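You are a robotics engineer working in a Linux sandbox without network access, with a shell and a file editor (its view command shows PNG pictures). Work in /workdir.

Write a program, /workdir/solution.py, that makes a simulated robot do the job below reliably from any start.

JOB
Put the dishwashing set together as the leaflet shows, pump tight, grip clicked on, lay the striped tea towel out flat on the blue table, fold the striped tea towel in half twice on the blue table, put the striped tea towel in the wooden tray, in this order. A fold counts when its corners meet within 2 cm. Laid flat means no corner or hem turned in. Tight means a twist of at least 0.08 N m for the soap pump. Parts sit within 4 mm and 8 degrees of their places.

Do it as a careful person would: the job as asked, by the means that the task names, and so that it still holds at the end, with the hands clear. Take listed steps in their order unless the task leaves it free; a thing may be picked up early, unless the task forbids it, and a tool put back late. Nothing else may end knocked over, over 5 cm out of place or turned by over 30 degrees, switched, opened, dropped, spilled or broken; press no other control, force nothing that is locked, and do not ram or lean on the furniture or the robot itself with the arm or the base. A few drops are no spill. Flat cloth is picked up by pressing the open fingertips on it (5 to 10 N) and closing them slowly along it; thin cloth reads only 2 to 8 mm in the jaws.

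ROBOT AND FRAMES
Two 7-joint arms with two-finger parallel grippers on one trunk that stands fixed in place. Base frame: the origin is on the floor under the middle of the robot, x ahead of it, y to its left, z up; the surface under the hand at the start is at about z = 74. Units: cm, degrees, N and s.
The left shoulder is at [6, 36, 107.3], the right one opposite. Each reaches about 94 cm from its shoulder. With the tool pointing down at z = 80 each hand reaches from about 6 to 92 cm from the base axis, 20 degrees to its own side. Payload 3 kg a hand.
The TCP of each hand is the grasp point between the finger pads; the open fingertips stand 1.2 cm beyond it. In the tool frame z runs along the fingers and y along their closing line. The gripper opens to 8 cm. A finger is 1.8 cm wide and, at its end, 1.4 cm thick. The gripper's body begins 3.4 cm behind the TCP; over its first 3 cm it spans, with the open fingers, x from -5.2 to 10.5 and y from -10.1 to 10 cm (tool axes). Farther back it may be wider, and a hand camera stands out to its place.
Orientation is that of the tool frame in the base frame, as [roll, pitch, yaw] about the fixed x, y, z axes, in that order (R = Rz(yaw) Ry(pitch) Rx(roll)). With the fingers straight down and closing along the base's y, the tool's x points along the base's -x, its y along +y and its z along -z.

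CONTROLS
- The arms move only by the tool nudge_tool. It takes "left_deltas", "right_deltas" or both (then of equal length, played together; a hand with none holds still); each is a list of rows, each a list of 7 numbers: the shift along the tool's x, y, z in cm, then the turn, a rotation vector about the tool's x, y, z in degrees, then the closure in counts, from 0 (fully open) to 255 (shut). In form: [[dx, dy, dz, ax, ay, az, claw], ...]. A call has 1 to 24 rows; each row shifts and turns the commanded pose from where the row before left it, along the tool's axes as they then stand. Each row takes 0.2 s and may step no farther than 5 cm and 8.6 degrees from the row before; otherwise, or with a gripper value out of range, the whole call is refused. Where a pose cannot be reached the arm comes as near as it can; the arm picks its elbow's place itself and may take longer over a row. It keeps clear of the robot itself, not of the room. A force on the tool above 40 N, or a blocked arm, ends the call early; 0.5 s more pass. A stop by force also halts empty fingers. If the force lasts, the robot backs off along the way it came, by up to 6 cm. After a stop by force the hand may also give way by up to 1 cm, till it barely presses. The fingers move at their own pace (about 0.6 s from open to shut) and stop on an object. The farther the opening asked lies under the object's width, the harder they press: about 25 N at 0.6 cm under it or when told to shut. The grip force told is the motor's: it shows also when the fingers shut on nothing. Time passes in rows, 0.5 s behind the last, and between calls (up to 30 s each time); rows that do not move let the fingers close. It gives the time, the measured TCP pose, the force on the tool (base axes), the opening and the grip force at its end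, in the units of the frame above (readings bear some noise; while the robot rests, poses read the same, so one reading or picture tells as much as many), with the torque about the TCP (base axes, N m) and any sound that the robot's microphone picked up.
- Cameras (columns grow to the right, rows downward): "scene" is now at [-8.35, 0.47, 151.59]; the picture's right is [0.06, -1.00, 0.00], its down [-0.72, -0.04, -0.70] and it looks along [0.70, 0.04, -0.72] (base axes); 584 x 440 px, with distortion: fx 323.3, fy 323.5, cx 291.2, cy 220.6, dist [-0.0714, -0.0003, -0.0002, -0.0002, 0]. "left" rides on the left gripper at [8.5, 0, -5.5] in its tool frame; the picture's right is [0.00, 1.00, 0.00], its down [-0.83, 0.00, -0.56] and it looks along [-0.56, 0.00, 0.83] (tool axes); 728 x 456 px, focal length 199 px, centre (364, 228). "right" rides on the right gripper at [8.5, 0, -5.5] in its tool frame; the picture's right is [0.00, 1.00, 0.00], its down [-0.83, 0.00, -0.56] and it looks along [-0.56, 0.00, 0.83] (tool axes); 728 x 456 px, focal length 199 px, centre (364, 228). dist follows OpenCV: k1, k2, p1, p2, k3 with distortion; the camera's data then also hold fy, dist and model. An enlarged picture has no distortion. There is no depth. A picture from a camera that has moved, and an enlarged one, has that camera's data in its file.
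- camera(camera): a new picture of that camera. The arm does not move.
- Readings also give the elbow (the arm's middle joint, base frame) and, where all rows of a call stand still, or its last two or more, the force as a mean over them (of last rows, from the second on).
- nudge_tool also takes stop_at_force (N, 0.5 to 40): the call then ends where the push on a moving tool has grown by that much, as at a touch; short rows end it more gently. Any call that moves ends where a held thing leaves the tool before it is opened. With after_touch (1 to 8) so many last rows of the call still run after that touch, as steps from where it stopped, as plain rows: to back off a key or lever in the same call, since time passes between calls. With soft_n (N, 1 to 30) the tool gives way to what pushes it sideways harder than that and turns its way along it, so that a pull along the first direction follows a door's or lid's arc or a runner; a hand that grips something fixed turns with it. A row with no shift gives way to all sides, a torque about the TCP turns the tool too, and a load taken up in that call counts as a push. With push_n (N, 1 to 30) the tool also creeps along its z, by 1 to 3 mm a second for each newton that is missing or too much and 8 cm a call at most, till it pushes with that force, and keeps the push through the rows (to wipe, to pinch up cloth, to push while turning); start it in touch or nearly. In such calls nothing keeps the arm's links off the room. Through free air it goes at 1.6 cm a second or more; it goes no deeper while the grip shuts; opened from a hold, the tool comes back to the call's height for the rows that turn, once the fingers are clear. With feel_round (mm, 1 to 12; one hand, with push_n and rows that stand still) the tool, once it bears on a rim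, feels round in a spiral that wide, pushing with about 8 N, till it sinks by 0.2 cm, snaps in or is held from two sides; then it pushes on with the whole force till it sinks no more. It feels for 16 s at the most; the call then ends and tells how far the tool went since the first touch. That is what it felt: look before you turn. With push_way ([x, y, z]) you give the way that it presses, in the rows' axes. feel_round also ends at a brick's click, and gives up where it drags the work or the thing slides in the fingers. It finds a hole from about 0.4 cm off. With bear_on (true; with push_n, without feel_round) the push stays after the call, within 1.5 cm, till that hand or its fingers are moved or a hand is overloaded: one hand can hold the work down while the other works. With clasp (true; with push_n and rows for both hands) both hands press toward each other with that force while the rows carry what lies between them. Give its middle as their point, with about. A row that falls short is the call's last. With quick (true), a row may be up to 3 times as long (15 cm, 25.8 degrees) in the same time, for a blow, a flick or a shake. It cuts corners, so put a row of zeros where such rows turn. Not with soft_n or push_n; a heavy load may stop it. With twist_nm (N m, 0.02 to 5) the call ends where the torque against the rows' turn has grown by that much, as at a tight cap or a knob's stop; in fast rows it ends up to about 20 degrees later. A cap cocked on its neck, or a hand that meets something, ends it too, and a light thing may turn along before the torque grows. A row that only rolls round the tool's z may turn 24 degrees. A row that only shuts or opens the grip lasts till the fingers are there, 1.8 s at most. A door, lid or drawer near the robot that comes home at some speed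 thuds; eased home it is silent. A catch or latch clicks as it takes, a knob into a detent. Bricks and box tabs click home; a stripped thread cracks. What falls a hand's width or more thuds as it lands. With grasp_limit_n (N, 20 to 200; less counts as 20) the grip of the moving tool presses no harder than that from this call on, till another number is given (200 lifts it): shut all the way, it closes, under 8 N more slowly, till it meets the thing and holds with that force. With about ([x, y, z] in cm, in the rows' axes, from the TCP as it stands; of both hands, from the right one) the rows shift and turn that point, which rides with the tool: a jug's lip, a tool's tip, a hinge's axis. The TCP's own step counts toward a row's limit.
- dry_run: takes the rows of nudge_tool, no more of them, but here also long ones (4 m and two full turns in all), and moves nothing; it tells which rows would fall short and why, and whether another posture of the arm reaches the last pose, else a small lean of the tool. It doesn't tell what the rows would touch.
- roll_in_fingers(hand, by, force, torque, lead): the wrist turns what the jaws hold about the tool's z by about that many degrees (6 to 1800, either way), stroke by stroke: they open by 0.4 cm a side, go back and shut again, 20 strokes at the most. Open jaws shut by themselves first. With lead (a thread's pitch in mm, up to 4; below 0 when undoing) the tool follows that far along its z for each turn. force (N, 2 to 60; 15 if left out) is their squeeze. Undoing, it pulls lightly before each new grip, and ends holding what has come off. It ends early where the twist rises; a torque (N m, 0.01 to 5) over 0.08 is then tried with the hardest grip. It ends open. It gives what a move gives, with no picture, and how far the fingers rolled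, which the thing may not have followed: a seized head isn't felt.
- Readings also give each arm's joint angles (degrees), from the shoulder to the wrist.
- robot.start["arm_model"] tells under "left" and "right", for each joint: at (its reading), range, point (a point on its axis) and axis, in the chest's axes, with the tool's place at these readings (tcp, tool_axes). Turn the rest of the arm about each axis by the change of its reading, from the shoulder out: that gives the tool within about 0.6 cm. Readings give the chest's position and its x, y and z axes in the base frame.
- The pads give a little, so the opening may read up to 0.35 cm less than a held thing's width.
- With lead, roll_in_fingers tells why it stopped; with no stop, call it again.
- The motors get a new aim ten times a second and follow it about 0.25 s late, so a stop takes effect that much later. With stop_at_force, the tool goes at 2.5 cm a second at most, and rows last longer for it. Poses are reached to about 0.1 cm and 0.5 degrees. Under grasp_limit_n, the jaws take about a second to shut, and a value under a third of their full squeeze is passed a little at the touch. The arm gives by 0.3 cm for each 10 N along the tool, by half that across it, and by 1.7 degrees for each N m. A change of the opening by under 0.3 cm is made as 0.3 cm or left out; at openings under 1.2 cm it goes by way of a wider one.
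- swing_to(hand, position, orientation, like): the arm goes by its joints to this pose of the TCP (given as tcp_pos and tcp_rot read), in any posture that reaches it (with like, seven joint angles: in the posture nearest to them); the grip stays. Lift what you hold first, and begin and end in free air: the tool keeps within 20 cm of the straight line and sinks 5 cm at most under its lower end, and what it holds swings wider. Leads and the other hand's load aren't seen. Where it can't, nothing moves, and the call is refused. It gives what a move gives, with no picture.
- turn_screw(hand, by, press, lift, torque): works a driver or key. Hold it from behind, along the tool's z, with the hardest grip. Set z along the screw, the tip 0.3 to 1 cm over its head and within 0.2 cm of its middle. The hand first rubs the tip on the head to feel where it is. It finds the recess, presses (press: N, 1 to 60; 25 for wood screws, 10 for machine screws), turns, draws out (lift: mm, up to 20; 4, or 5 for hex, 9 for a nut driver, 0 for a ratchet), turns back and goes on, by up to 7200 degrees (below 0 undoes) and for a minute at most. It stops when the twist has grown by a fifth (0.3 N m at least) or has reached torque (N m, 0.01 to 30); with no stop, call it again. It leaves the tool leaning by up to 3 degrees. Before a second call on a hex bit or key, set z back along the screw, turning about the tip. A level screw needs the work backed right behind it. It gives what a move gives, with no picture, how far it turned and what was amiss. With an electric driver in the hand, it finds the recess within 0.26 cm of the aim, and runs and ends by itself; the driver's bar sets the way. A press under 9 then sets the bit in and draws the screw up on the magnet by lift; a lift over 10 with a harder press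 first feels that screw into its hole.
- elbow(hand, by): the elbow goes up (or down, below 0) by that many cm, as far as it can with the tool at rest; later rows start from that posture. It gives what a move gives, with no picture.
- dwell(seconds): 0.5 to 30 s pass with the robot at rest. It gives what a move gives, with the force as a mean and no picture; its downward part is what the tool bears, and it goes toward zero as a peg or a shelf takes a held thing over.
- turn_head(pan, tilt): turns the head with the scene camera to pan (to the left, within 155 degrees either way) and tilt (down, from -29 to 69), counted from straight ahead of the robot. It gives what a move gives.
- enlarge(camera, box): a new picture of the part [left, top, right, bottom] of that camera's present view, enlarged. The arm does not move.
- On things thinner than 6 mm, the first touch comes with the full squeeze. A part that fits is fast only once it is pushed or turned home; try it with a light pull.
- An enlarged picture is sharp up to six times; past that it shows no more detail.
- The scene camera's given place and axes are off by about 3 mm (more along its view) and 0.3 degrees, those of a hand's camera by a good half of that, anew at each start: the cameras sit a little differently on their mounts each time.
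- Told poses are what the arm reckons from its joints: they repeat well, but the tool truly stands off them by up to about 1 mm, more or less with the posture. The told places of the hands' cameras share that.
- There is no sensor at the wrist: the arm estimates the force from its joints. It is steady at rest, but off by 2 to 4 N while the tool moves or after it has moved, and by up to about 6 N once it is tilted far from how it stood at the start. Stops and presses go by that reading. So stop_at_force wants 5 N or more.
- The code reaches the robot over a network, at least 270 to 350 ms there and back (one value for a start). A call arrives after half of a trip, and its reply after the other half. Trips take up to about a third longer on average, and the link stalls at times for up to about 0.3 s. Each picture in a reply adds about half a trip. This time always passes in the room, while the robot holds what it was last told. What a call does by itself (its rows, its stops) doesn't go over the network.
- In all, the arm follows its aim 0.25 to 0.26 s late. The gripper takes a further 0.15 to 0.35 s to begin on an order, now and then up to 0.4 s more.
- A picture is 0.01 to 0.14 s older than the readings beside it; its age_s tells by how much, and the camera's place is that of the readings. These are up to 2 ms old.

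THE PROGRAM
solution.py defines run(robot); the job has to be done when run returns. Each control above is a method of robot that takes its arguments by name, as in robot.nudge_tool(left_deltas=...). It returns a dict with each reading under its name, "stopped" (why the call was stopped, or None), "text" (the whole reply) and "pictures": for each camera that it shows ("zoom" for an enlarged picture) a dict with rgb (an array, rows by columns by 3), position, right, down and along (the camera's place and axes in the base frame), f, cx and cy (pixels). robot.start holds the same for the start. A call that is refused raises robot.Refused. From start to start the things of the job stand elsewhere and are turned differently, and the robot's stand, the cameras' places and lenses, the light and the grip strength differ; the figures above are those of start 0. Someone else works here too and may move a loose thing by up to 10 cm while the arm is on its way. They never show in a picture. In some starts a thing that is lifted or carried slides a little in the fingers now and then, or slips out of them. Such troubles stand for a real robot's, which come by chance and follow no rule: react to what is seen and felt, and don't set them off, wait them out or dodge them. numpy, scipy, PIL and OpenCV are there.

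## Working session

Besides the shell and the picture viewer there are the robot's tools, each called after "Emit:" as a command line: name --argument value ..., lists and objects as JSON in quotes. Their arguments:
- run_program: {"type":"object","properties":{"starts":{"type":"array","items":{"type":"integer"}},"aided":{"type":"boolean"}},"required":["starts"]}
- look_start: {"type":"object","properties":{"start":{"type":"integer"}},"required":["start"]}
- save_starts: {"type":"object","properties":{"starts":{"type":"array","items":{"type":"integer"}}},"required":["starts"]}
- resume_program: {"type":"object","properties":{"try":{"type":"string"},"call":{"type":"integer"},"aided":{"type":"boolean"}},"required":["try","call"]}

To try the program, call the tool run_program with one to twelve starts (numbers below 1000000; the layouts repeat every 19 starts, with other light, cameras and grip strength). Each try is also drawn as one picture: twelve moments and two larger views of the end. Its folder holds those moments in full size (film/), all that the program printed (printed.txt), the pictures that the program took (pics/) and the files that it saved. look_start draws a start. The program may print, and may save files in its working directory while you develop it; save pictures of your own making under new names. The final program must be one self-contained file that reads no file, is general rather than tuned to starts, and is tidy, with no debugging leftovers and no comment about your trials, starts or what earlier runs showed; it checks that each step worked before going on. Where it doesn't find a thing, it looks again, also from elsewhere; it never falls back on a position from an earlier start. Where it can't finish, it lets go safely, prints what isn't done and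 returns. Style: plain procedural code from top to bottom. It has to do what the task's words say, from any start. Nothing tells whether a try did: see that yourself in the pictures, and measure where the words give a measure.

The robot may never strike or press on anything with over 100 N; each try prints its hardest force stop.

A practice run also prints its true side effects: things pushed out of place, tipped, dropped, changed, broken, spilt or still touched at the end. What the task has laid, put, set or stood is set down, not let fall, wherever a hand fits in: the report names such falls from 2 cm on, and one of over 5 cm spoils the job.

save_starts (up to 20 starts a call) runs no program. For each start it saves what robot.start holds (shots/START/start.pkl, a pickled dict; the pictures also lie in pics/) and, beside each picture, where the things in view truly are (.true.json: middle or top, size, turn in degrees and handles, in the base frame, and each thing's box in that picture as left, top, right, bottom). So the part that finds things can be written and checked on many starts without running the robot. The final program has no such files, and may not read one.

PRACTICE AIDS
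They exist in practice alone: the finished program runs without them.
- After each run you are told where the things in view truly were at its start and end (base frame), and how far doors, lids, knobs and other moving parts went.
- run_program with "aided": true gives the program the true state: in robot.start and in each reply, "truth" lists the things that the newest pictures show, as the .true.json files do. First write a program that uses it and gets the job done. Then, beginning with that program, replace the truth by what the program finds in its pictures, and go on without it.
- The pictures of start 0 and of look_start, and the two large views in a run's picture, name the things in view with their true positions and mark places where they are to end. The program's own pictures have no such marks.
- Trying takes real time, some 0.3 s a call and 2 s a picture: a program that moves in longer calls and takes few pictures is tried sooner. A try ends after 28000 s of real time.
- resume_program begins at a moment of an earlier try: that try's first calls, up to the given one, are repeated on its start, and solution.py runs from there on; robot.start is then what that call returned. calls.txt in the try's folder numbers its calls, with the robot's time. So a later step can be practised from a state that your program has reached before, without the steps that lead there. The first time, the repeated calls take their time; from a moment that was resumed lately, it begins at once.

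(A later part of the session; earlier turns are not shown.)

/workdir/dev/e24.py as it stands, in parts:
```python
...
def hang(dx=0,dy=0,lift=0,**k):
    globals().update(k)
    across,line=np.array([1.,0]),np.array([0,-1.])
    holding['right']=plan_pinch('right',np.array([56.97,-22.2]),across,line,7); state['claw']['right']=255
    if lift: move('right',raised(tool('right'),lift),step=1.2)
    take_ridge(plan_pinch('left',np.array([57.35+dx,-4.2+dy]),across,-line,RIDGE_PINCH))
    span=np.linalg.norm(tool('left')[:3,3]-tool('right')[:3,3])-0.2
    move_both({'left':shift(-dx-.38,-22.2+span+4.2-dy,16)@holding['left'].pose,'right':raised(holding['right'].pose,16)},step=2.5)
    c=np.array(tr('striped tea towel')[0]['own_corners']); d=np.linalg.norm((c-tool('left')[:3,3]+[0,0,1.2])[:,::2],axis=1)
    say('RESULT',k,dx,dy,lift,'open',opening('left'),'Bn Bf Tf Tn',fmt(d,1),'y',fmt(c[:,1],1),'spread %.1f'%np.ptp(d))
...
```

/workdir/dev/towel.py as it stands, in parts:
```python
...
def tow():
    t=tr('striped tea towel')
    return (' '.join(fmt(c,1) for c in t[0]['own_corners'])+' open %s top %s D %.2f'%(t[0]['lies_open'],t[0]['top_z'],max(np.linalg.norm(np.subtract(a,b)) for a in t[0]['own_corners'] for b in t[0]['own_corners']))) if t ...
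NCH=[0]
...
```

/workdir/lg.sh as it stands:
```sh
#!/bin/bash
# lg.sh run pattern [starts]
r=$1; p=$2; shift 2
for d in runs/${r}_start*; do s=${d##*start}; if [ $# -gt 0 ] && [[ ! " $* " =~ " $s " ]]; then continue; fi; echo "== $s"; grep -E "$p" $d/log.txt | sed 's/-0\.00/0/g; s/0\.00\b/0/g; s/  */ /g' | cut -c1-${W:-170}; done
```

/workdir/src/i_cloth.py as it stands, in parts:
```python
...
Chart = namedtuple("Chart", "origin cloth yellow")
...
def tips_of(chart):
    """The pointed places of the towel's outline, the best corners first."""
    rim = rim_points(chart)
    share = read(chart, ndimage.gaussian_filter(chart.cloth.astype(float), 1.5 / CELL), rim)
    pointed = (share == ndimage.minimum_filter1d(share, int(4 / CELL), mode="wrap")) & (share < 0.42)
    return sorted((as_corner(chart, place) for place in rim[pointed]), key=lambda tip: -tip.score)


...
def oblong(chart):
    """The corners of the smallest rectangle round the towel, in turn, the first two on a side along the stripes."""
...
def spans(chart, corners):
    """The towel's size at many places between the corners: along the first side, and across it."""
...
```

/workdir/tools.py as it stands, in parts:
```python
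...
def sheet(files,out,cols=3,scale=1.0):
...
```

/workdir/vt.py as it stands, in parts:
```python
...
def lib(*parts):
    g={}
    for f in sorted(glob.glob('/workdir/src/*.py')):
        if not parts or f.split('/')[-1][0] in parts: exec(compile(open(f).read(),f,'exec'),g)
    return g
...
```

View /workdir/v.png

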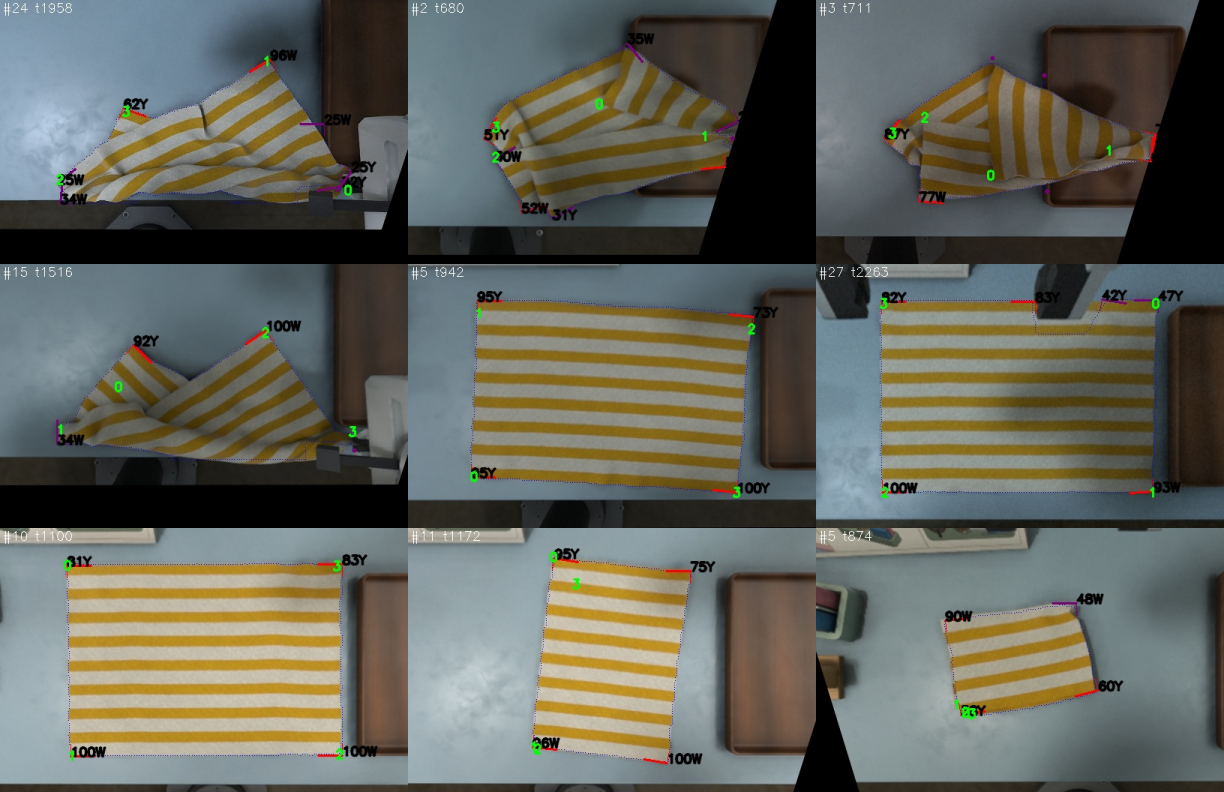

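```bash
cd /workdir && grep -E 'span 4[23]|chart #(4|5|6) ' runs/066_start50/log.txt | head -7 | cut -c1-190; echo; grep -E 'span 4[23]|chart' runs/066_start47/log.txt | sed -n '4,16p' | cut -c1-190; echo; grep -E 'span 4[23]|chart' runs/066_start38/log.txt | sed -n '7,16p' | cut -c1-190; echo; grep -A14 '>> fold_across' runs/066_start41/log.txt | grep -E 'pinch|released|ridge|folded' | cut -c1-200 | head -8; grep -E 'pinch|pressed|!' runs/066_start50/log.txt | sed -n '/87[0-9]\./,+6p' | head -8 | cut -c1-200
```

```text
 813.6 span 43.1 [-3.9, -2.9, -0.1] [0.4, 3.0, -0.9] [44.0 5.2 110.6] [47.5 5.7 88.6] [45.1 -38.2 86.1] [45.2 -40.0 110.1] open 0.09 top 113.8 D 50.56
 856.1 chart #4 area 0.97 [33.9 5.2 74.6] [61.0 6.0 74.1] [61.3 -39.1 74.1] [33.9 -39.2 74.1] open 0.94 top 75.4 D 52.70
 901.7 span 43.5 [-0.4, -3.9, 1.0] [0.3, 5.3, -1.4] [45.4 6.6 108.4] [46.0 5.8 88.6] [44.2 -39.4 88.4] [45.1 -38.6 108.3] open 0.07 top 113.8 D 50.17
 942.9 chart #5 area 0.98 [34.0 6.6 74.2] [61.2 5.7 74.1] [58.6 -39.7 74.1] [31.4 -37.2 74.2] open 0.94 top 75.0 D 52.43
 991.1 span 43.6 [-0.7, -2.8, 0.8] [0.2, 3.2, -1.2] [43.9 5.8 111.5] [45.4 5.6 88.6] [44.0 -39.5 88.1] [45.3 -38.6 107.1] open 0.09 top 113.4 D 50.99
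1031.9 chart #6 area 0.98 [34.4 5.9 74.9] [61.6 5.4 74.1] [59.6 -40.0 74.1] [32.1 -38.3 74.2] open 0.94 top 75.0 D 52.73

 714.3 span 42.7 [-1.4, -5.7, -1.2] [0.0, 5.6, -2.6] [56.2 -3.8 110.0] [58.7 -10.7 90.1] [57.9 -51.5 94.6] [57.1 -46.9 103.2] open 0.14 top 114.0 D 50.15
 750.2 chart #3 area 0.58 [38.7 -3.0 65.1] [60.7 -8.8 75.5] [53.0 -50.9 76.4] [39.4 -46.5 56.4] open 0.6 top 76.4 D 51.25
 788.8 chart #4 area 0.41 [61.7 -46.4 74.7] [57.7 -62.5 80.6] [63.0 -34.8 75.3] [45.0 -24.0 74.3] open 0.35 top 83.9 D 41.03
 814.1 chart #5 area 0.41 [61.7 -46.4 74.7] [54.8 -69.1 74.6] [63.1 -34.8 75.3] [45.0 -24.0 74.3] open 0.38 top 78.6 D 46.15
 861.0 chart #6 area 0.38 [51.4 -50.0 74.9] [57.7 -31.3 74.6] [49.6 -59.7 75.1] [48.6 -57.6 74.6] open 0.32 top 80.7 D 29.54
 901.1 chart #7 area 0.49 [51.9 -46.4 74.1] [54.4 -63.5 80.5] [58.3 -30.4 74.2] [65.4 -22.4 74.3] open 0.4 top 83.9 D 43.00
 940.9 chart #8 area 0.59 [48.7 -43.7 74.1] [67.0 -55.4 77.2] [54.5 -14.4 74.1] [67.8 -3.6 74.1] open 0.54 top 80.5 D 51.90
 988.5 span 43.2 [-1.8, -5.5, -1.4] [0.2, 6.2, -1.6] [56.5 -48.4 86.4] [55.1 -49.7 110.3] [55.8 -3.9 110.2] [56.3 -3.8 86.3] open 0.07 top 113.8 D 51.81
1027.0 chart #9 area 1.01 [76.3 -48.2 75.2] [44.8 -48.3 74.6] [44.9 -3.9 74.1] [76.0 -3.0 74.3] open 1.0 top 75.2 D 55.01
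1096.5 chart #10 area 1.01 [76.5 -48.3 75.2] [45.1 -48.3 74.2] [45.1 -3.2 74.2] [76.2 -3.3 74.3] open 1.0 top 75.2 D 54.96
1122.4 span 43.3 [-2.2, -4.8, -1.4] [0.3, 4.6, -1.5] [57.3 -49.6 86.5] [55.0 -50.0 110.1] [55.1 -4.1 110.3] [56.6 -4.7 86.4] open 0.07 top 113.8 D 51.40
1163.0 chart #11 area 1.02 [75.9 -48.8 75.2] [44.4 -48.9 74.6] [44.1 -4.1 74.3] [75.4 -3.5 74.2] open 1.0 top 75.2 D 54.98
1193.4 span 43.9 [-1.3, -3.6, -1.3] [-0.1, 1.9, -1.1] [56.7 -49.7 86.8] [53.6 -45.0 109.0] [55.4 -3.9 110.2] [57.1 -4.8 86.6] open 0.08 top 113.6 D 51.45

 828.6 chart #6 area 0.53 [71.5 22.1 74.3] [51.3 9.9 74.1] [67.2 -26.7 76.5] [55.9 -9.5 74.1] open 0.51 top 79.3 D 49.04
 851.8 span 43.1 [1.5, -3.5, 1.9] [-0.2, 4.0, -0.2] [56.8 25.6 86.2] [54.7 25.6 110.8] [57.6 -19.3 110.0] [58.2 -17.0 88.9] open 0.1 top 113.8 D 50.82
 892.0 chart #7 area 1.04 [76.0 25.4 74.3] [44.4 26.3 74.1] [41.5 -18.1 74.2] [72.8 -18.9 75.5] open 1.0 top 75.5 D 55.52
 917.9 span 42.8 [0.1, -2.4, 2.1] [0.5, 3.1, -0.5] [56.1 26.7 86.2] [55.5 26.1 110.1] [55.4 -19.2 110.2] [58.8 -17.2 87.3] open 0.08 top 113.6 D 51.80
 963.8 chart #8 area 1.04 [76.4 27.8 74.3] [44.8 26.6 74.1] [44.8 -17.8 74.1] [76.2 -17.1 75.3] open 1.0 top 75.3 D 55.48
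 988.9 span 42.7 [-0.3, -1.7, 0.0] [0.9, 5.2, 0.2] [55.7 25.3 86.3] [55.6 26.1 110.1] [57.1 -19.4 110.8] [59.0 -18.3 89.3] open 0.08 top 113.9 D 50.99
1034.5 chart #9 area 1.04 [76.5 26.3 74.3] [44.8 26.9 74.1] [43.0 -17.4 74.1] [73.9 -18.5 75.3] open 1.0 top 75.3 D 55.06
1060.0 span 43.0 [-0.4, -2.3, 0.4] [0.0, 4.8, -0.7] [56.7 26.1 86.2] [55.7 26.2 110.0] [55.5 -19.5 110.2] [57.9 -18.3 87.1] open 0.07 top 113.7 D 51.54
1100.4 chart #10 area 1.05 [76.6 26.9 74.3] [44.8 26.2 74.1] [45.1 -18.5 74.1] [76.4 -18.0 75.4] open 1.0 top 75.4 D 55.26
1172.2 chart #11 area 0.53 [77.9 7.3 74.2] [46.2 10.6 74.1] [45.9 9.9 74.1] [73.4 3.6 74.1] open 0.52 top 75.2 D 32.11

 994.0 pinch 0.26 0.22 [49.0 12.8 74.1] [80.4 13.5 74.5] [80.9 -27.1 74.5] [49.0 -27.5 74.1] open 0.9 top 76.0 D 51.64
1018.0 released ('right', 'left') {'wipe': (0, -4.5)} [48.5 9.6 74.2] [79.9 9.9 74.7] [80.4 9.3 74.1] [48.5 9.8 74.1] open 0.5 top 75.7 D 31.90
1032.8 folded [23.2 32.4] [23.0 22.8 23.2 22.8 23.0 23.2 23.0 23.2 23.2 22.8 23.2 22.8] [32.2 32.0 32.0 32.0 31.8 31.8 31.8 31.8 31.6 31.6 31.6 32.0]
1598.7 pinch 0.26 0.26 [48.4 14.4 74.2] [79.6 11.2 74.1] [75.8 -29.1 74.5] [44.7 -25.5 74.8] open 0.91 top 76.0 D 51.41
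 871.5    ! nudge_tool stopped in row 4 (right hand): the force on the tool passed its limit at 40 N (the readings are from after the stop); the commande []
 873.2    ! nudge_tool stopped in row 4 (right hand): the force on the tool passed its limit at 40 N (the readings are from after the stop); the commande []
 873.2 pressed l z75.44 F2.1 r z75.43 F2.6
 874.7    ! nudge_tool stopped in row 4 (right hand): the force on the tool passed its limit at 40 N (the readings are from after the stop); the commande []
 876.8    ! nudge_tool stopped in row 1 (right hand): the force on the tool passed its limit at 40 N (the readings are from after the stop); the commande []
 876.8 pinch 0.17 0.0 [35.7 5.7 74.1] [60.1 6.5 74.1] [60.8 -39.2 74.1] [33.5 -38.0 74.2] open 0.91 top 76.1 D 51.84
 886.3    ! nudge_tool stopped in row 3 (right hand): the force on the tool passed its limit at 40 N (the readings are from after the stop); the commande []
```

```bash
cd /workdir && grep -n -A26 'plan pump' runs/066_start42/log.txt | grep -v trial | head -34 | cut -c1-190; echo; grep -A14 'plan pump' runs/066_start52/log.txt | grep -v trial| head -12 | cut -c1-190; echo; W=120 ./lg.sh 066 'plan pump|target bottle' | tr '\n' ' ' | sed 's/== /\n/g' | cut -c1-260
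```

```text
82: 249.2 plan pump 2.57 [65 57 76 40 46 19] [48 61 85 -12 -55 0]
83- 257.5 recheck pump 0.57 e[0.00 -0.09 0.01] tilt102/102
84- 264.1 SETBACK the hand did not get to the pump
85- 264.1 recheck pump 0.57 e[-0.01 -0.10 -0.01] tilt102/102
88: 264.1 plan pump 2.61 [65 57 76 50 47 4] [48 61 85 -12 -55 0]
89- 267.5    ! nudge_tool  ['left hand out of reach, approached as far as the arm can: row 2 (row 2: the arm is stretched; short by 0.4 cm and 2.0 degrees)']
90- 267.5 recheck pump 0.57 e[-0.01 -0.10 -0.02] tilt102/102
91- 269.6    ! nudge_tool  ['left hand out of reach, approached as far as the arm can: row 2 (row 2: the arm is stretched; short by 0.4 cm and 3.0 degrees)']
92- 275.2 grip pump 3.47 25.4 q [-31 71 8 54 14 98 23]
93- 283.8 target bottle 0.11 e[-0.15 -0.27 1.08] tilt18/0
94- 288.0 find organizer 0.14 e[-1.07 0.43 -0.32] y54.5
95- 293.3 find organizer 0.19 e[0.44 -0.03 0.14] y-23.4
96- 299.2 find organizer 0.26 e[0.42 -0.03 0.13] y-22.5
97- 305.2 find organizer 0.17 e[-1.15 0.49 -0.35] y58.3
98- 310.5 find organizer 0.06 e[-19.30 15.32 -5.72] y161.3
99- 315.5 find organizer 0.06 e[-2.80 -15.69 -0.89] y23.7
100- 319.9 find organizer 0.00 none
101- 323.4 find organizer 0.00 none
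102- 326.2 find organizer 0.00 none
103- 326.2 SETBACK the organizer was not found
104- 334.0    ! nudge_tool stopped in row 17 (left hand): the force on the tool passed its limit at 40 N (the readings are from after the stop); the commande []
105- 342.0    ! nudge_tool  ['left hand out of reach, approached as far as the arm can: row 2 (row 2: the arm is stretched; short by 2.7 cm and 0.0 degrees)']
106- 349.6 END REAL 14 min

 280.2 plan pump 1.81 [42 12 76 -160 24 4] [71 58 85 -70 -78 0]
 290.1 recheck pump 0.64 e[-0.04 0.08 -0.06] tilt102/102
 297.1 grip pump 3.43 43.7 q [36 24 -3 142 -87 20 -42]
 306.3 target bottle 0.00 e[0.06 0.02 -0.28]
 312.7 find organizer 0.16 e[-3.91 -3.10 -1.22] y-39.9
 318.1    ! nudge_tool stopped in row 7 (left hand): the arm was blocked; the commanded pose is now the measured one []
 318.1 SETBACK the left hand was stopped on its way: stopped in row 7 (left hand): the arm was blocked; the commanded pose is now the measured one
 331.8 recheck pump 0.64 e[-0.00 0.12 0.01] tilt102/102
 331.8 plan pump 1.81 [41 11 76 20 -24 -2] [71 58 85 10 78 0]
 342.4 recheck pump 0.59 e[-0.08 -0.08 0.04] tilt102/102
 349.9 grip pump 3.42 43.6 q [91 37 -37 151 30 -5 51]
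 351.4 way 0.7 -18


38  214.7 plan pump 2.42 [56 54 76 45 32 4] [69 57 85 -26 -70 0]  237.4 target bottle 0 e[0.17 0.16 -0.46] 
40  229.0 plan pump 2.47 [44 46 76 80 47 5] [69 47 85 -30 -55 -0]  254.7 target bottle 0.46 e[0.07 0.11 -0.10] 
41  338.4 plan pump 2.17 [76 12 76 -110 24 4] [71 32 85 40 -78 -0]  363.1 target bottle 0 e[0.11 0.01 -0.53] 
42  249.2 plan pump 2.57 [65 57 76 40 46 19] [48 61 85 -12 -55 0]  264.1 plan pump 2.61 [65 57 76 50 47 4] [48 61 85 -12 -55 0]  283.8 target bottle 0.11 e[-0.15 -0.27 1.08] tilt18/0 
43  228.2 plan pump 3.03 [47 40 84 -37 0 -0] [65 52 86 -26 0 -0]  244.9 target bottle 0.53 e[-0.07 0.04 0] 
45  254.6 plan pump 2.26 [42 12 76 -174 24 4] [60 56 85 -20 -78 0]  282.1 target bottle 0 e[0.10 -0.07 -0.49] 
46  255.7 plan pump 2.22 [45 10 76 -105 -24 -4] [51 52 85 -72 78 0]  275.2 target bottle 0.23 e[0 -0.02 0.01] 
47  269.0 plan pump 1.96 [55 1 76 -127 -24 7] [47 13 85 -71 78 -0]  298.0 plan pump 1.96 [55 2 76 -127 -24 7] [47 13 85 -71 78 -0]  326.6 target bottle 0.26 e[0.02 0.16 0.11] 
50  297.7 plan pump 1.88 [39 -16 76 22 24 4] [60 38 85 -46 -78 0]  322.5 target bottle 0 e[0.06 0.08 -0.30] 
51  234.3 plan pump 2.26 [60 16 76 -183 32 4] [75 56 85 -29 -70 0]  260.7 target bottle 0.01 e[0.18 0 -0.50] 
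52  280.2 plan pump 1.81 [42 12 76 -160 24 4] [71 58 85 -70 -78 0]  306.3 target bottle 0 e[0.06 0.02 -0.28]  331.8 plan pump 1.81 [41 11 76 20 -24 -2] [71 58 85 10 78 0] 
54  250.7 plan pump 2.64 [40 -12 76 -150 47 5] [60 42 85 -41 -55 0]  283.8 plan pump 2.64 [40 -12 76 -149 47 5] [60 42 85 -41 -55 0]  313.5 target bottle 0.35 e[0.17 -0.02 -0.24] 
```

```bash
cd /workdir && grep -nE '^ *[0-9]+' runs/066_start42/calls.txt | awk '{print}' | grep -E ' (24[5-9]|2[5-8][0-9])\.[0-9]' | cut -c1-110 | head -40; ls runs/066_start42/pics/*.png | tail -16 | xargs -n1 basename | tr '\n' ' '; ls runs/066_start42/film
```

```text
119:119 246.3 s nudge_tool
120:120 247.5 s nudge_tool
121:121 249.2 s nudge_tool
122:122 249.5 s enlarge
123:123 251.3 s dry_run
124:124 251.7 s dry_run
125:125 252.1 s dry_run
126:126 252.4 s dry_run
127:127 257.5 s nudge_tool
128:128 258.0 s enlarge
129:129 259.3 s nudge_tool
130:130 262.6 s nudge_tool
131:131 264.1 s nudge_tool
132:132 264.4 s enlarge
133:133 265.9 s dry_run
134:134 266.2 s dry_run
135:135 267.5 s nudge_tool
136:136 267.9 s enlarge
137:137 269.6 s nudge_tool
138:138 273.2 s nudge_tool
139:139 275.2 s nudge_tool
140:140 276.6 s nudge_tool
141:141 282.5 s nudge_tool
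142:142 283.8 s nudge_tool
143:143 284.2 s enlarge
144:144 288.0 s nudge_tool
145:145 288.4 s enlarge
139_zoom.png 140_zoom.png 147_zoom.png 154_zoom.png 158_zoom.png 163_zoom.png 171_zoom.png 173_zoom.png 175_zoom.png 178_zoom.png 180_zoom.png 182_zoom.png 185_zoom.png 187_zoom.png 189_zoom.png 191_zoom.png 00_0s.png
01_22s.png
02_68s.png
03_87s.png
04_109s.png
05_130s.png
06_147s.png
07_178s.png
08_212s.png
09_251s.png
10_299s.png
11_350s.png
```

```bash
cd /workdir && rm -f v.png; python - <<'P'
from tools import *; import glob
d='runs/066_start42/'
F=[d+'pics/%d_zoom.png'%k for k in (140,147,154,158,163)]+[d+'film/09_251s.png']
sheet(F,'v.png',3,.55)
P
```

```text
(no output)
```

View /workdir/v.png

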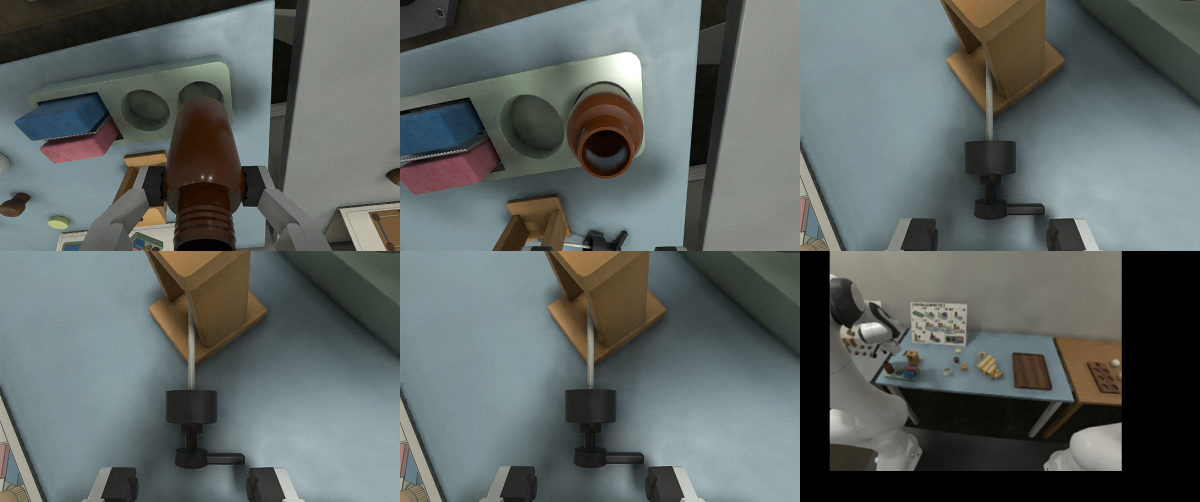

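```bash
cd /workdir && grep -v trial runs/066_start52/log.txt | sed -n '/349.9 grip/,$p' | head -14 | cut -c1-150; grep -E 'verify' runs/066_start*/log.txt | awk '{n=$3; if(n=="pink"||n=="blue"||n=="brush"){n=n"_"$4; s=$5}else s=$4; print n, s, $(NF-1), $NF}' | awk '$3>$2+0.05' | sort | uniq -c | sort -k2 | head -30; cat src/c_gfind.py | sed -n 1,60p
```

```text
 349.9 grip pump 3.42 43.6 q [91 37 -37 151 30 -5 51]
 351.4 way 0.7 -18
 358.2    ! nudge_tool stopped in row 19 (left hand): the arm was blocked; the commanded pose is now the measured one ['left hand out of reach, approa
 358.2 SETBACK the left hand was stopped on its way: stopped in row 19 (left hand): the arm was blocked; the commanded pose is now the measured one
 363.0    ! nudge_tool stopped in row 2 (left hand): the arm was blocked; the commanded pose is now the measured one []
 366.8    ! nudge_tool stopped in row 2 (left hand): the arm was blocked (hand on something outside); the commanded pose is now the measured one []
 366.8 END REAL 16 min
      1 verify blue 0.60 23
      1 verify blue 0.64 21
      1 verify blue 0.69 1
      1 verify blue 0.71 1
      1 verify blue 0.71 24
      1 verify blue 0.71 3
      1 verify blue 0.74 0
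      1 verify blue 0.74 12
      1 verify blue 0.75 0
      1 verify blue 0.77 1
      1 verify blue 0.80 1
      1 verify blue 0.81 1
      1 verify bottle 0.33 21
      1 verify bottle 0.40 9
      1 verify bottle 0.41 4
      1 verify bottle 0.43 6
      1 verify bottle 0.44 5
      1 verify bottle 0.45 4
      1 verify bottle 0.45 5
      1 verify bottle 0.46 5
      1 verify bottle 0.47 8
      1 verify bottle 0.48 4
      1 verify bottle 0.48 5
      1 verify bottle 0.50 4
      1 verify brush 0.70 2
      1 verify brush 0.70 20
      1 verify brush 0.73 19
      1 verify brush 0.73 6
      1 verify brush 0.74 12
      1 verify brush 0.74 6
# ---------------------------------------------------------------- finding things in pictures

def floor_grid(xs, ys, step):
    return np.stack(np.meshgrid(np.arange(*xs, step), np.arange(*ys, step), [TABLE], indexing="ij"), -1)[:, :, 0]


def as_view(picture, blockers=(), table_blueness=None):
    """A picture with its shades, counted from the table's. In a wide view the table is the bluest large patch."""
    view = {key: np.array(picture[key], float) for key in ("position", "right", "down", "along", "f", "cx", "cy")}
    tones = shades(picture["rgb"])
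    flat = tones[::3, ::3].reshape(-1, 3)
    flat = flat[(flat[:, 2] - flat[:, 1] < 0.55) & (flat[:, 0] >= min(4.0, np.median(flat[:, 0])))]
    blueness = flat[:, 2] - flat[:, 1]
    if table_blueness is None:
        table_blueness = np.percentile(blueness, 97) - 0.02
    misfit = np.abs(blueness - table_blueness)
    table = np.median(flat[misfit < max(0.04, np.percentile(misfit, 1))], axis=0)
    view.update(rgb=picture["rgb"], shades=tones - table, table_blueness=table[2] - table[1],
                blockers=list(blockers), likeness={})
    return view


def likeness(view, name):
    """For each pixel, from 0 to 1: how much it has the thing's colour rather than the table's."""
    if name not in view["likeness"]:
        own, table = (np.exp(-0.5 * (((view["shades"] - mean) / spread) ** 2).sum(-1))
                      for mean, spread in (COLOURS[name], COLOURS["table"]))
        view["likeness"][name] = (own / (own + table + 0.03)).astype(np.float32)
    return view["likeness"][name]


def silhouette(view, bodies):
    mask = np.zeros(view["rgb"].shape[:2], np.uint8)
    for shape, frame in bodies:
        for body in shape["solids"]:
            pixels = project(view, apply(frame, body["rings"].reshape(-1, 3)))
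            cv2.fillConvexPoly(mask, cv2.convexHull(np.clip(pixels, -2e4, 2e4).astype(np.int32)), 1)
    return mask > 0


def coloured_points(name, count):
    """Points on the thing that have its colour: all but the pump's tube, which hangs below its frame."""
    points = MODELS[name]["points"]
    return RANDOM.choice(points[points[:, 2] > -0.1], count)


def colour_share(views, name, frame, others):
    """How far the thing's colour fills its outline and ends there, from 0 to 1."""
    points = apply(frame, coloured_points(name, 300))
    points += 0.12 * (points.mean(0) - points)
    within, around = [], []
    for view in views:
        chances, hiding = likeness(view, name), others + view["blockers"]
        within.append(sample(chances, project(view, points)[None])[0][unhidden(view, points, hiding)])
        scale = view["f"] / np.linalg.norm(points.mean(0) - view["position"])
        away = cv2.distanceTransform(1 - silhouette(view, [(MODELS[name], frame)]).astype(np.uint8), cv2.DIST_L2, 3) / scale
        around.append(chances[(away > 0.3) & (away < 1.0) & ~silhouette(view, hiding)])
    within, around = np.concatenate(within), np.concatenate(around)
    return within.sum() / max(len(within), 100) * (1 - 0.8 * around.sum() / max(len(around), 1))
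```

```bash
cd /workdir && cat /tmp/t21.py; echo; cat /tmp/lay.py | head -40; cat vt.py | head -30; cat ed.py
```

```text
exec(open('/tmp/lay.py').read())
ims=[]
g['approach']=lambda h,t:t
def gp(h,t): state['hold']=h; state['held']=inverse(t)@world['things'][h.part]
g['grip_part']=gp; g['carry']=lambda p:0; g['look_for']=lambda n:0
def pd(p,h): world['things'][state['hold'].part]=p@state['held']
g['put_down']=pd
for s in map(int,sys.argv[1:]):
    W=setup(s); out.clear(); t0=time.time(); old=W['organizer']
    if 'leaflet' not in W: W['leaflet']=shift(*spot(39,55)[:2],74)
    try: shift_organizer()
    except Setback as e: print('STUCK',e)
    line=f'{s}: '+' '.join(o[1][0] for o in out)+' |'; ims.append(diagram(s,old))
    for n in SEATS:
        for k in range(4):
            out.clear(); p=plan_seating(n,W[n])
            if p: line+=' %s %.1f'%(n.split()[-1][:4],out[-1][1][1]); break
            try: make_room(n,lambda part, frame: plan_seating(n, frame) is not None if part == n else np.linalg.norm(middle_of(part, frame) - middle_of(n)) > 16); line+=' <%s>'%out[-1][1][0]
            except Setback: line+=f' [{n} STUCK]'
        else: line+=f' [{n} NEVER]'
        W[n]=seat_of(n)@turn(z=180); world['seated'].append(n)
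    print(line,round(time.time()-t0),flush=True)
    cv2.imwrite('/tmp/lay%02d.png'%s,ims[-1])

import sys; sys.path.insert(0,'/workdir')
from vt import *
g=lib(*'abcdefghijkl')
exec(open('/workdir/dev/aid.py').read().replace("open('log.txt','w')","open('/tmp/log.txt','w')"),g); globals().update(g)
g['within_reach']=lambda h,goals: np.linalg.norm(apply(goals[-1],[0,0,-20])-[6,36,107.3])<79
g['tool']=lambda h: pointing_down([40,40,100])
out=[]
g['note']=lambda k,*a: out.append((k,a))
def setup(s):
    tt=tools.truth(s); W=world['things']; W.clear(); pads=[]; world['seated'].clear()
    for t in tt:
        if t['name'] in NAMES and 'pump' != NAMES[t['name']]: W[NAMES[t['name']]]=shift(*t['centre'][:2],74)@turn(z=t['yaw'])
        if t['name']=='scouring pad': pads.append(shift(*t['centre'][:2],74)@turn(z=t['yaw']))
        if t['name']=='leaflet': W['leaflet']=shift(*t['centre'][:2],74)@turn(z=t['yaw']+90)@shift(x=-9.65)
        if t['name']=='blue table': x,y=t['top'][:2]; world['table']=(x-30,x+30),(y-60,y+60)
        if 'tray' in t['name']: W['tray']=shift(*(t.get('centre') or t['top'])[:2],74); world['tray rim']=W['tray'][1,3]+11
        if t['name']=='striped tea towel':
            c=np.array(t['corners'])[:,:2]; m=c.mean(0)
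            world['towel']=np.array([[*(m+(a+(b-a)*s-m)*k),74+h] for a,b in zip(c,np.roll(c,1,0)) for s in np.linspace(0,1,12) for k,h in ((1,1),(1,3),(.7,5),(.3,7))])
        if t['name']=='soap pump':
            F=turn(z=t['yaw']+{14:29,15:-38,17:-14}.get(s,-44))@RESTS['pump'][s==14][0] if t['tilt'] else turn(z=t['yaw']+180)
            W['pump']=shift(*(np.array(t['centre'])+([-.4,1.78,-.27] if s==14 else [0,0,.08])-F[:3,:3]@[0,.9,-1]))@F
    W['pink pad'],W['blue pad']=pads
    return W
def diagram(s,extra=None,k=3):
    (f,b),(r,l)=world['table']; im=np.full((62*k+14,122*k,3),255,np.uint8)
    px=lambda p:(int((l+1-p[1])*k),int((b+1-p[0])*k))
    cv2.rectangle(im,px((f,r)),px((b,l)),(255,200,150),-1)
    cv2.rectangle(im,px(spot(2,LEFT)),px(spot(2+WIDTH,LEFT-LENGTH)),(0,200,255),1)
    for p in world['towel']: cv2.circle(im,px(p),1,(0,200,255),-1)
    for n,F in world['things'].items():
        col={'organizer':(0,0,255),'stand':(0,90,140),'leaflet':(255,255,255),'tray':(0,90,140)}.get(n,(60,60,60))
        cv2.fillConvexPoly(im,cv2.convexHull(np.array([px(p) for p in apply(F,MODELS[n]['points'])])),col)
    if extra is not None: cv2.polylines(im,[cv2.convexHull(np.array([px(p) for p in apply(extra,MODELS['organizer']['points'])]))],True,(0,140,0),2); cv2.circle(im,px(apply(extra,[6.4,0,0])),4,(0,140,0),-1)
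    cv2.putText(im,'%d f%d sh'%(s,f),(2,62*k+11),0,.4,(0,0,0)); cv2.circle(im,(px((0,36))[0],62*k+6),4,(255,0,0),-1)
    return im
# vision test helpers
import glob, json, sys, time, numpy as np, cv2
import tools
def lib(*parts):
    g={}
    for f in sorted(glob.glob('/workdir/src/*.py')):
        if not parts or f.split('/')[-1][0] in parts: exec(compile(open(f).read(),f,'exec'),g)
    return g
NAMES={'stoneware organizer':'organizer','drain insert':'insert','amber soap bottle':'bottle','brush cup':'cup','dish soap cake':'cake','pot brush head':'brush head','pot brush grip':'brush grip','pump stand':'stand','soap pump':'pump'}
def draw(g,view,shape,frame,others=(),img=None,col=(0,255,0),k=1):
    im=view['rgb'][:,:,::-1].copy() if img is None else img
    P,_=g['outline'](view,shape,frame,others)
    for u,v in g['project'](view,P):
        cv2.circle(im,(int((u*k-.5)*16),int((v*k-.5)*16)),14,col,-1,cv2.LINE_AA,4)
    return im
def crop(g,view,shape,frame,size=360,gamma=1.0,others=(),pad=1.15):
    uv=g['project'](view,g['apply'](frame,shape['points']))
    c=(uv.min(0)+uv.max(0))/2; h=np.ptp(uv,axis=0).max()/2*pad
    k=size/2/h
    M=np.array([[k,0,size/2-k*c[0]+.5*k-.5],[0,k,size/2-k*c[1]+.5*k-.5]])
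    im=cv2.warpAffine(view['rgb'][:,:,::-1].copy(),M,(size,size),flags=cv2.INTER_CUBIC)
    im=(255*(im/255.)**gamma).astype(np.uint8)
    P,_=g['outline'](view,shape,frame,others)
    for u,v in (g['project'](view,P)-c)*k+size/2:
        cv2.circle(im,(int((u-.5)*16),int((v-.5)*16)),12,(0,255,0),-1,cv2.LINE_AA,4)
    return im
def view(g,f):
    v=tools.load(f); v['shades']=g['shades'](v['rgb']); v['blockers']=[]; return v

def tool_of(c):
def sub(f,a,b,n=1):
    f=f if '/' in f else [x for x in __import__('glob').glob('src/*.py') if x.split('/')[1].startswith(f)][0]
    s=open(f).read(); assert a in s,(f,a); open(f,'w').write(s.replace(a,b,n))
def func(f,name,new):
    """replace top-level def name by new text"""
    import re
    f=f if '/' in f else [x for x in __import__('glob').glob('src/*.py') if x.split('/')[1].startswith(f)][0]
    s=open(f).read(); m=re.search(r'^def %s\(.*?(?=\n\n\n|\Z)'%name,s,re.S|re.M); assert m,(f,name)
    open(f,'w').write(s[:m.start()]+new.strip('\n')+s[m.end():] if new else s[:m.start()]+s[m.end()+3:])
```

```bash
cd /workdir && grep -A12 '>> fold_along' runs/066_start41/log.txt | grep -E 'middle|take|pressed|pinch|ridge' | cut -c1-175; grep -A12 '>> fold_along' runs/066_start38/log.txt runs/066_start51/log.txt -h | grep -E 'middle|take|pressed' | cut -c1-175; rm -f v.png; python - <<'P'
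from tools import *; import glob
F=sorted(glob.glob('runs/066_start41/snap*.jpg'))[:6]+sorted(glob.glob('runs/066_start38/snap*.jpg'))[:3]+sorted(glob.glob('runs/066_start51/snap*.jpg'))[:3]
sheet(F,'v.png',3,.8)
P
```

```text
1032.8 middle [64.17 7.08] -0.13
1032.8 middle [64.17 -10.72] -0.05
1038.6 take right [63.9 -10.7 75.3 90.0 -0.0 -0.0] -0.0 7.0
1049.1 pressed r z75.44 F7.8
1056.8 pinch 0.81 [48.6 8.1 74.3] [79.8 8.6 74.7] [80.3 8.0 74.1] [48.7 8.3 74.1] open 0.47 top 76.4 D 31.70
1068.6 pressed l z75.59 F4.6
1068.6 ridge 0 5.44 0.59 z75.59 [48.9 7.5 74.3] [79.5 7.4 74.7] [80.0 6.9 74.1] [48.8 7.7 74.1] open 0.45 top 80.5 D 31.21
1072.4 ridge 1 2.85 0.59 z75.91 [49.9 7.9 74.4] [78.4 7.9 74.6] [79.5 7.1 74.1] [49.2 7.8 74.1] open 0.44 top 80.5 D 30.31
1074.5 ridge 2 0.26 0.59 z75.95 [50.1 8.1 74.4] [77.6 8.3 74.7] [79.4 7.1 74.1] [49.2 7.8 74.1] open 0.44 top 80.5 D 30.21
1634.6 middle [64.09 5.04] -0.19
1634.6 middle [63.98 -10.83] -0.15
1642.7 take right [63.6 -10.8 75.3 89.6 -0.0 -0.0] -0.0 7.0
1652.7 pressed r z75.43 F9.0
1662.2 pinch 0.74 [48.7 4.6 74.1] [79.5 4.0 74.1] [80.2 3.3 74.1] [49.4 4.5 74.1] open 0.44 top 76.6 D 31.53
1674.3 pressed l z75.57 F4.6
1674.3 ridge 0 5.37 0.7 z75.57 [48.7 4.6 74.1] [79.1 2.9 74.1] [79.9 2.4 74.1] [49.4 4.5 74.1] open 0.43 top 80.3 D 31.28
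1679.2 ridge 1 2.74 0.7 z75.82 [49.7 5.2 74.1] [78.6 3.0 74.1] [79.6 2.5 74.1] [50.4 5.1 74.1] open 0.42 top 80.4 D 30.02
1682.1 ridge 2 0.22 0.7 z75.85 [50.0 5.4 74.1] [77.3 3.6 74.1] [79.0 2.8 74.1] [50.6 5.2 74.1] open 0.4 top 80.4 D 29.12
1172.2 middle [61.92 6.14] -0.31
1172.2 middle [59.89 -11.82] -0.32
1181.0 take right [59.3 -11.8 75.3 83.5 -0.0 -0.0] -0.0 7.0
1190.5 pressed r z75.43 F6.3
1211.5 pressed l z75.56 F4.2
 792.0 middle [65.68 6.31] 0.42
 792.0 middle [64.50 -11.16] 0.10
 797.5 take right [64.3 -11.2 75.3 86.1 -0.0 -0.0] -0.0 7.0
 807.0 pressed r z75.43 F8.9
 822.2 pressed l z75.45 F5.2
```

View /workdir/v.png

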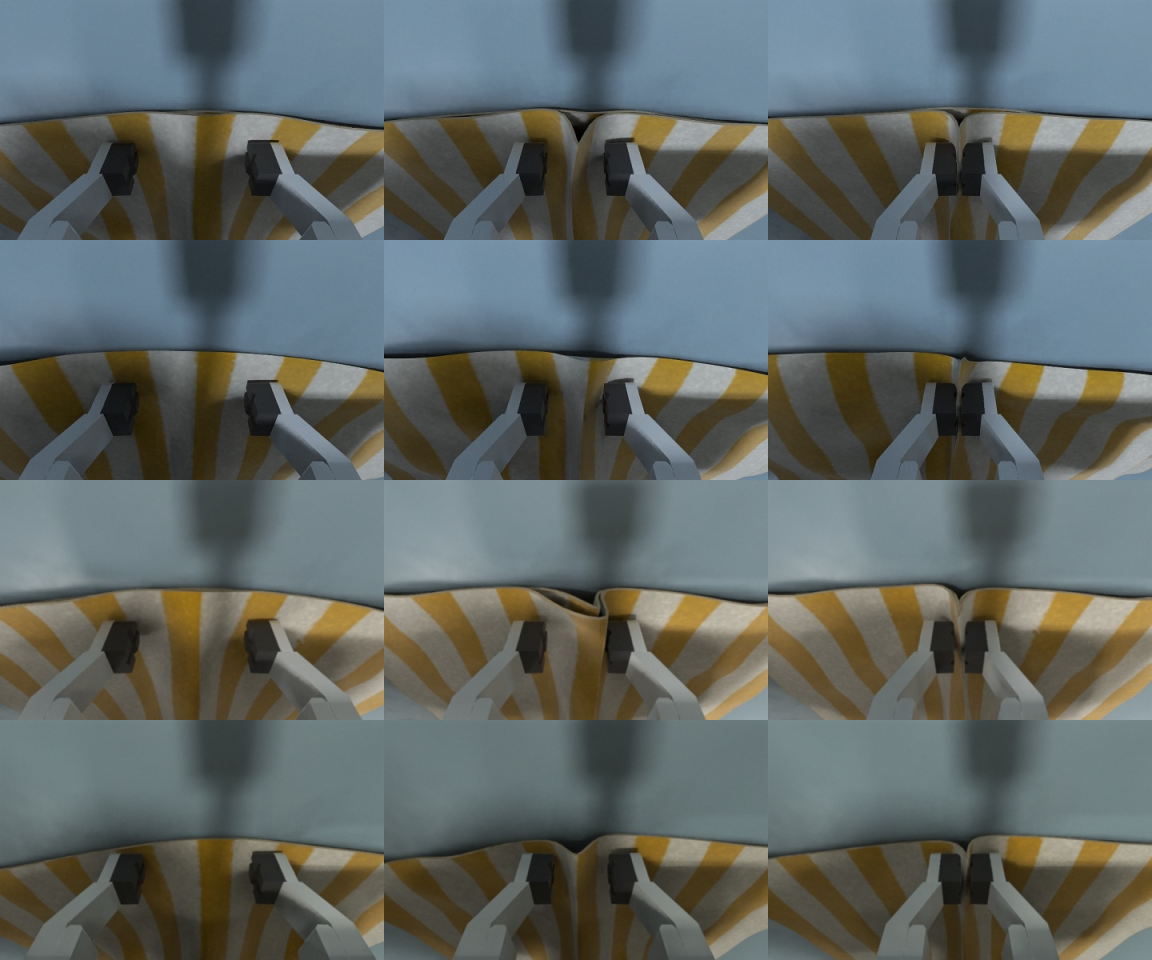

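```bash
cd /workdir && grep -A22 '>> fold_across' runs/066_start51/log.txt | grep -E 'take|miss|!|SETB|trial' | cut -c1-200 | sed 's/trial.*\(short by [0-9.]* cm\).*/trial \1/' | head -16; grep -A26 '>> fold_across' runs/066_start41/log.txt | grep -E 'take|miss|!|SETB' | cut -c1-260; cat > /tmp/t30.py <<'P'
import sys; sys.path.insert(0,'/workdir')
from vt import *; import pickle
g=lib(*'abcdefghijkl'); g['note']=lambda *a:0; g['fmt']=lambda *a:''; globals().update(g)
def load(f):
    d=pickle.load(open(f,'rb')); n=np.prod(d['shape'])
    return Chart(d['origin'],*[np.unpackbits(d[k])[:n].reshape(d['shape'])>0 for k in('cloth','yellow')]),d['truth'],d
if __name__=='__main__':
  for f in sorted(glob.glob('/workdir/runs/%s_start*/chart*.pkl'%sys.argv[1])):
    ch,t,_=load(f)
    if not t or t[0]['lies_open']<0.9: continue
    if '47' in f and int(f[-6:-4])>13: continue
    tips=tips_of(ch); C=np.array(t[0]['own_corners']); o=oblong(ch); L,W=spans(ch,o)
    print(f[-19:-4],t[0]['lies_open'],' '.join('%d%s z%.1f d%.1f'%(100*k.score,'WY'[k.yellow],c[2],np.linalg.norm(k.place-c[:2])) for c in C for k in [min(tips,key=lambda k:np.linalg.norm(k.place-c[:2]))]),'L %.1f W %.1f'%(L.min(),W.min()))
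P
python /tmp/t30.py 066
```

```text
 718.0 trial every row is in reach
 718.0 trial short by 3.6 cm
 718.0 trial every row is in reach
 718.0 trial short by 0.5 cm
 718.0 trial every row is in reach
 718.0 trial short by 0.8 cm
 718.0 trial every row is in reach
 718.0 trial every row is in reach
 718.0 take left [77.4 3.5 75.3 -181.1 12.0 -0.0] -0.0 6
 718.0 take right [48.9 4.1 75.3 178.9 -0.0 -0.0] -0.0 6
 760.0    ! nudge_tool stopped in row 14 (left hand): the force on the tool passed its limit at 45 N (the readings are from after the stop); the commande []
 760.0 SETBACK the towel slipped or was held fast: stopped in row 14 (left hand): the force on the tool passed its limit at 45 N (the readings are from after the stop); the commanded pose is now the m
 965.1 take right [79.0 -6.3 75.3 180.9 12.0 -0.0] -0.0 6
 965.1 take left [49.7 -6.8 75.3 -179.1 36.0 -0.0] -0.0 6
1038.6 take right [63.9 -10.7 75.3 90.0 -0.0 -0.0] -0.0 7.0
1078.5 SETBACK the fingers did not get both layers of the towel
1566.7 take right [76.6 -8.6 75.3 174.1 -0.0 -0.0] -0.0 6
1566.7 take left [47.5 -5.5 75.3 -185.9 12.0 -0.0] -0.0 6
1606.5    ! nudge_tool  ['left hand out of reach, approached as far as the arm can: row 8 (row 8: the arm would meet the other arm; short by 1.0 cm and 0.0 degrees)']
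1606.5   miss fold_across [9.7 9.6]
1642.7 take right [63.6 -10.8 75.3 89.6 -0.0 -0.0] -0.0 7.0
start38/chart07 1.0 85Y z74.3 d0.3 96W z74.1 d0.4 100W z74.2 d0.2 73Y z75.5 d1.1 L 44.7 W 31.8
start38/chart08 1.0 74Y z74.3 d0.1 100W z74.1 d0.2 100W z74.1 d0.1 68Y z75.3 d0.9 L 44.8 W 31.8
start38/chart09 1.0 72Y z74.3 d0.2 100W z74.1 d0.0 100W z74.1 d0.4 68Y z75.3 d0.9 L 44.8 W 31.8
start38/chart10 1.0 81Y z74.3 d0.0 100W z74.1 d0.1 100W z74.1 d0.4 83Y z75.4 d1.0 L 45.4 W 31.8
start41/chart05 1.0 92Y z74.2 d0.4 96W z74.5 d0.2 100W z74.5 d0.1 90Y z74.1 d0.2 L 45.2 W 31.8
start41/chart17 1.0 100Y z74.3 d0.6 100W z74.1 d0.3 90W z75.3 d0.7 92Y z74.8 d0.8 L 45.1 W 31.7
start47/chart09 1.0 59Y z75.2 d0.7 100W z74.6 d0.5 100W z74.1 d0.7 87Y z74.3 d0.5 L 35.0 W 26.4
start47/chart10 1.0 54Y z75.2 d0.6 100W z74.2 d0.1 100W z74.2 d0.2 87Y z74.3 d0.5 L 35.0 W 26.2
start47/chart11 1.0 56Y z75.2 d0.4 100W z74.6 d0.3 100W z74.3 d0.5 81Y z74.2 d0.4 L 36.1 W 27.0
start47/chart12 1.0 64Y z75.2 d0.8 100W z74.4 d0.1 100W z74.1 d0.2 87Y z74.2 d0.4 L 36.0 W 27.2
start47/chart13 1.0 59Y z75.2 d0.6 100W z74.7 d0.1 100W z74.1 d0.4 87Y z74.2 d0.4 L 35.8 W 26.6
start50/chart04 0.94 100Y z74.6 d0.5 91Y z74.1 d2.0 83Y z74.1 d2.2 95Y z74.1 d0.4 L 44.8 W 29.6
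start50/chart05 0.94 95Y z74.2 d0.3 95Y z74.1 d2.1 73Y z74.1 d2.2 100Y z74.2 d0.1 L 44.7 W 29.8
start50/chart06 0.94 95Y z74.9 d0.6 95Y z74.1 d2.2 83Y z74.1 d2.0 95Y z74.2 d0.5 L 45.1 W 30.0
start50/chart07 0.91 42Y z75.2 d0.7 91Y z74.1 d2.2 74Y z74.1 d2.3 80Y z74.1 d0.3 L 43.9 W 25.4
start51/chart03 1.0 91Y z74.1 d0.7 100W z74.1 d0.6 100W z74.1 d0.4 100Y z74.1 d0.2 L 45.0 W 31.6
```

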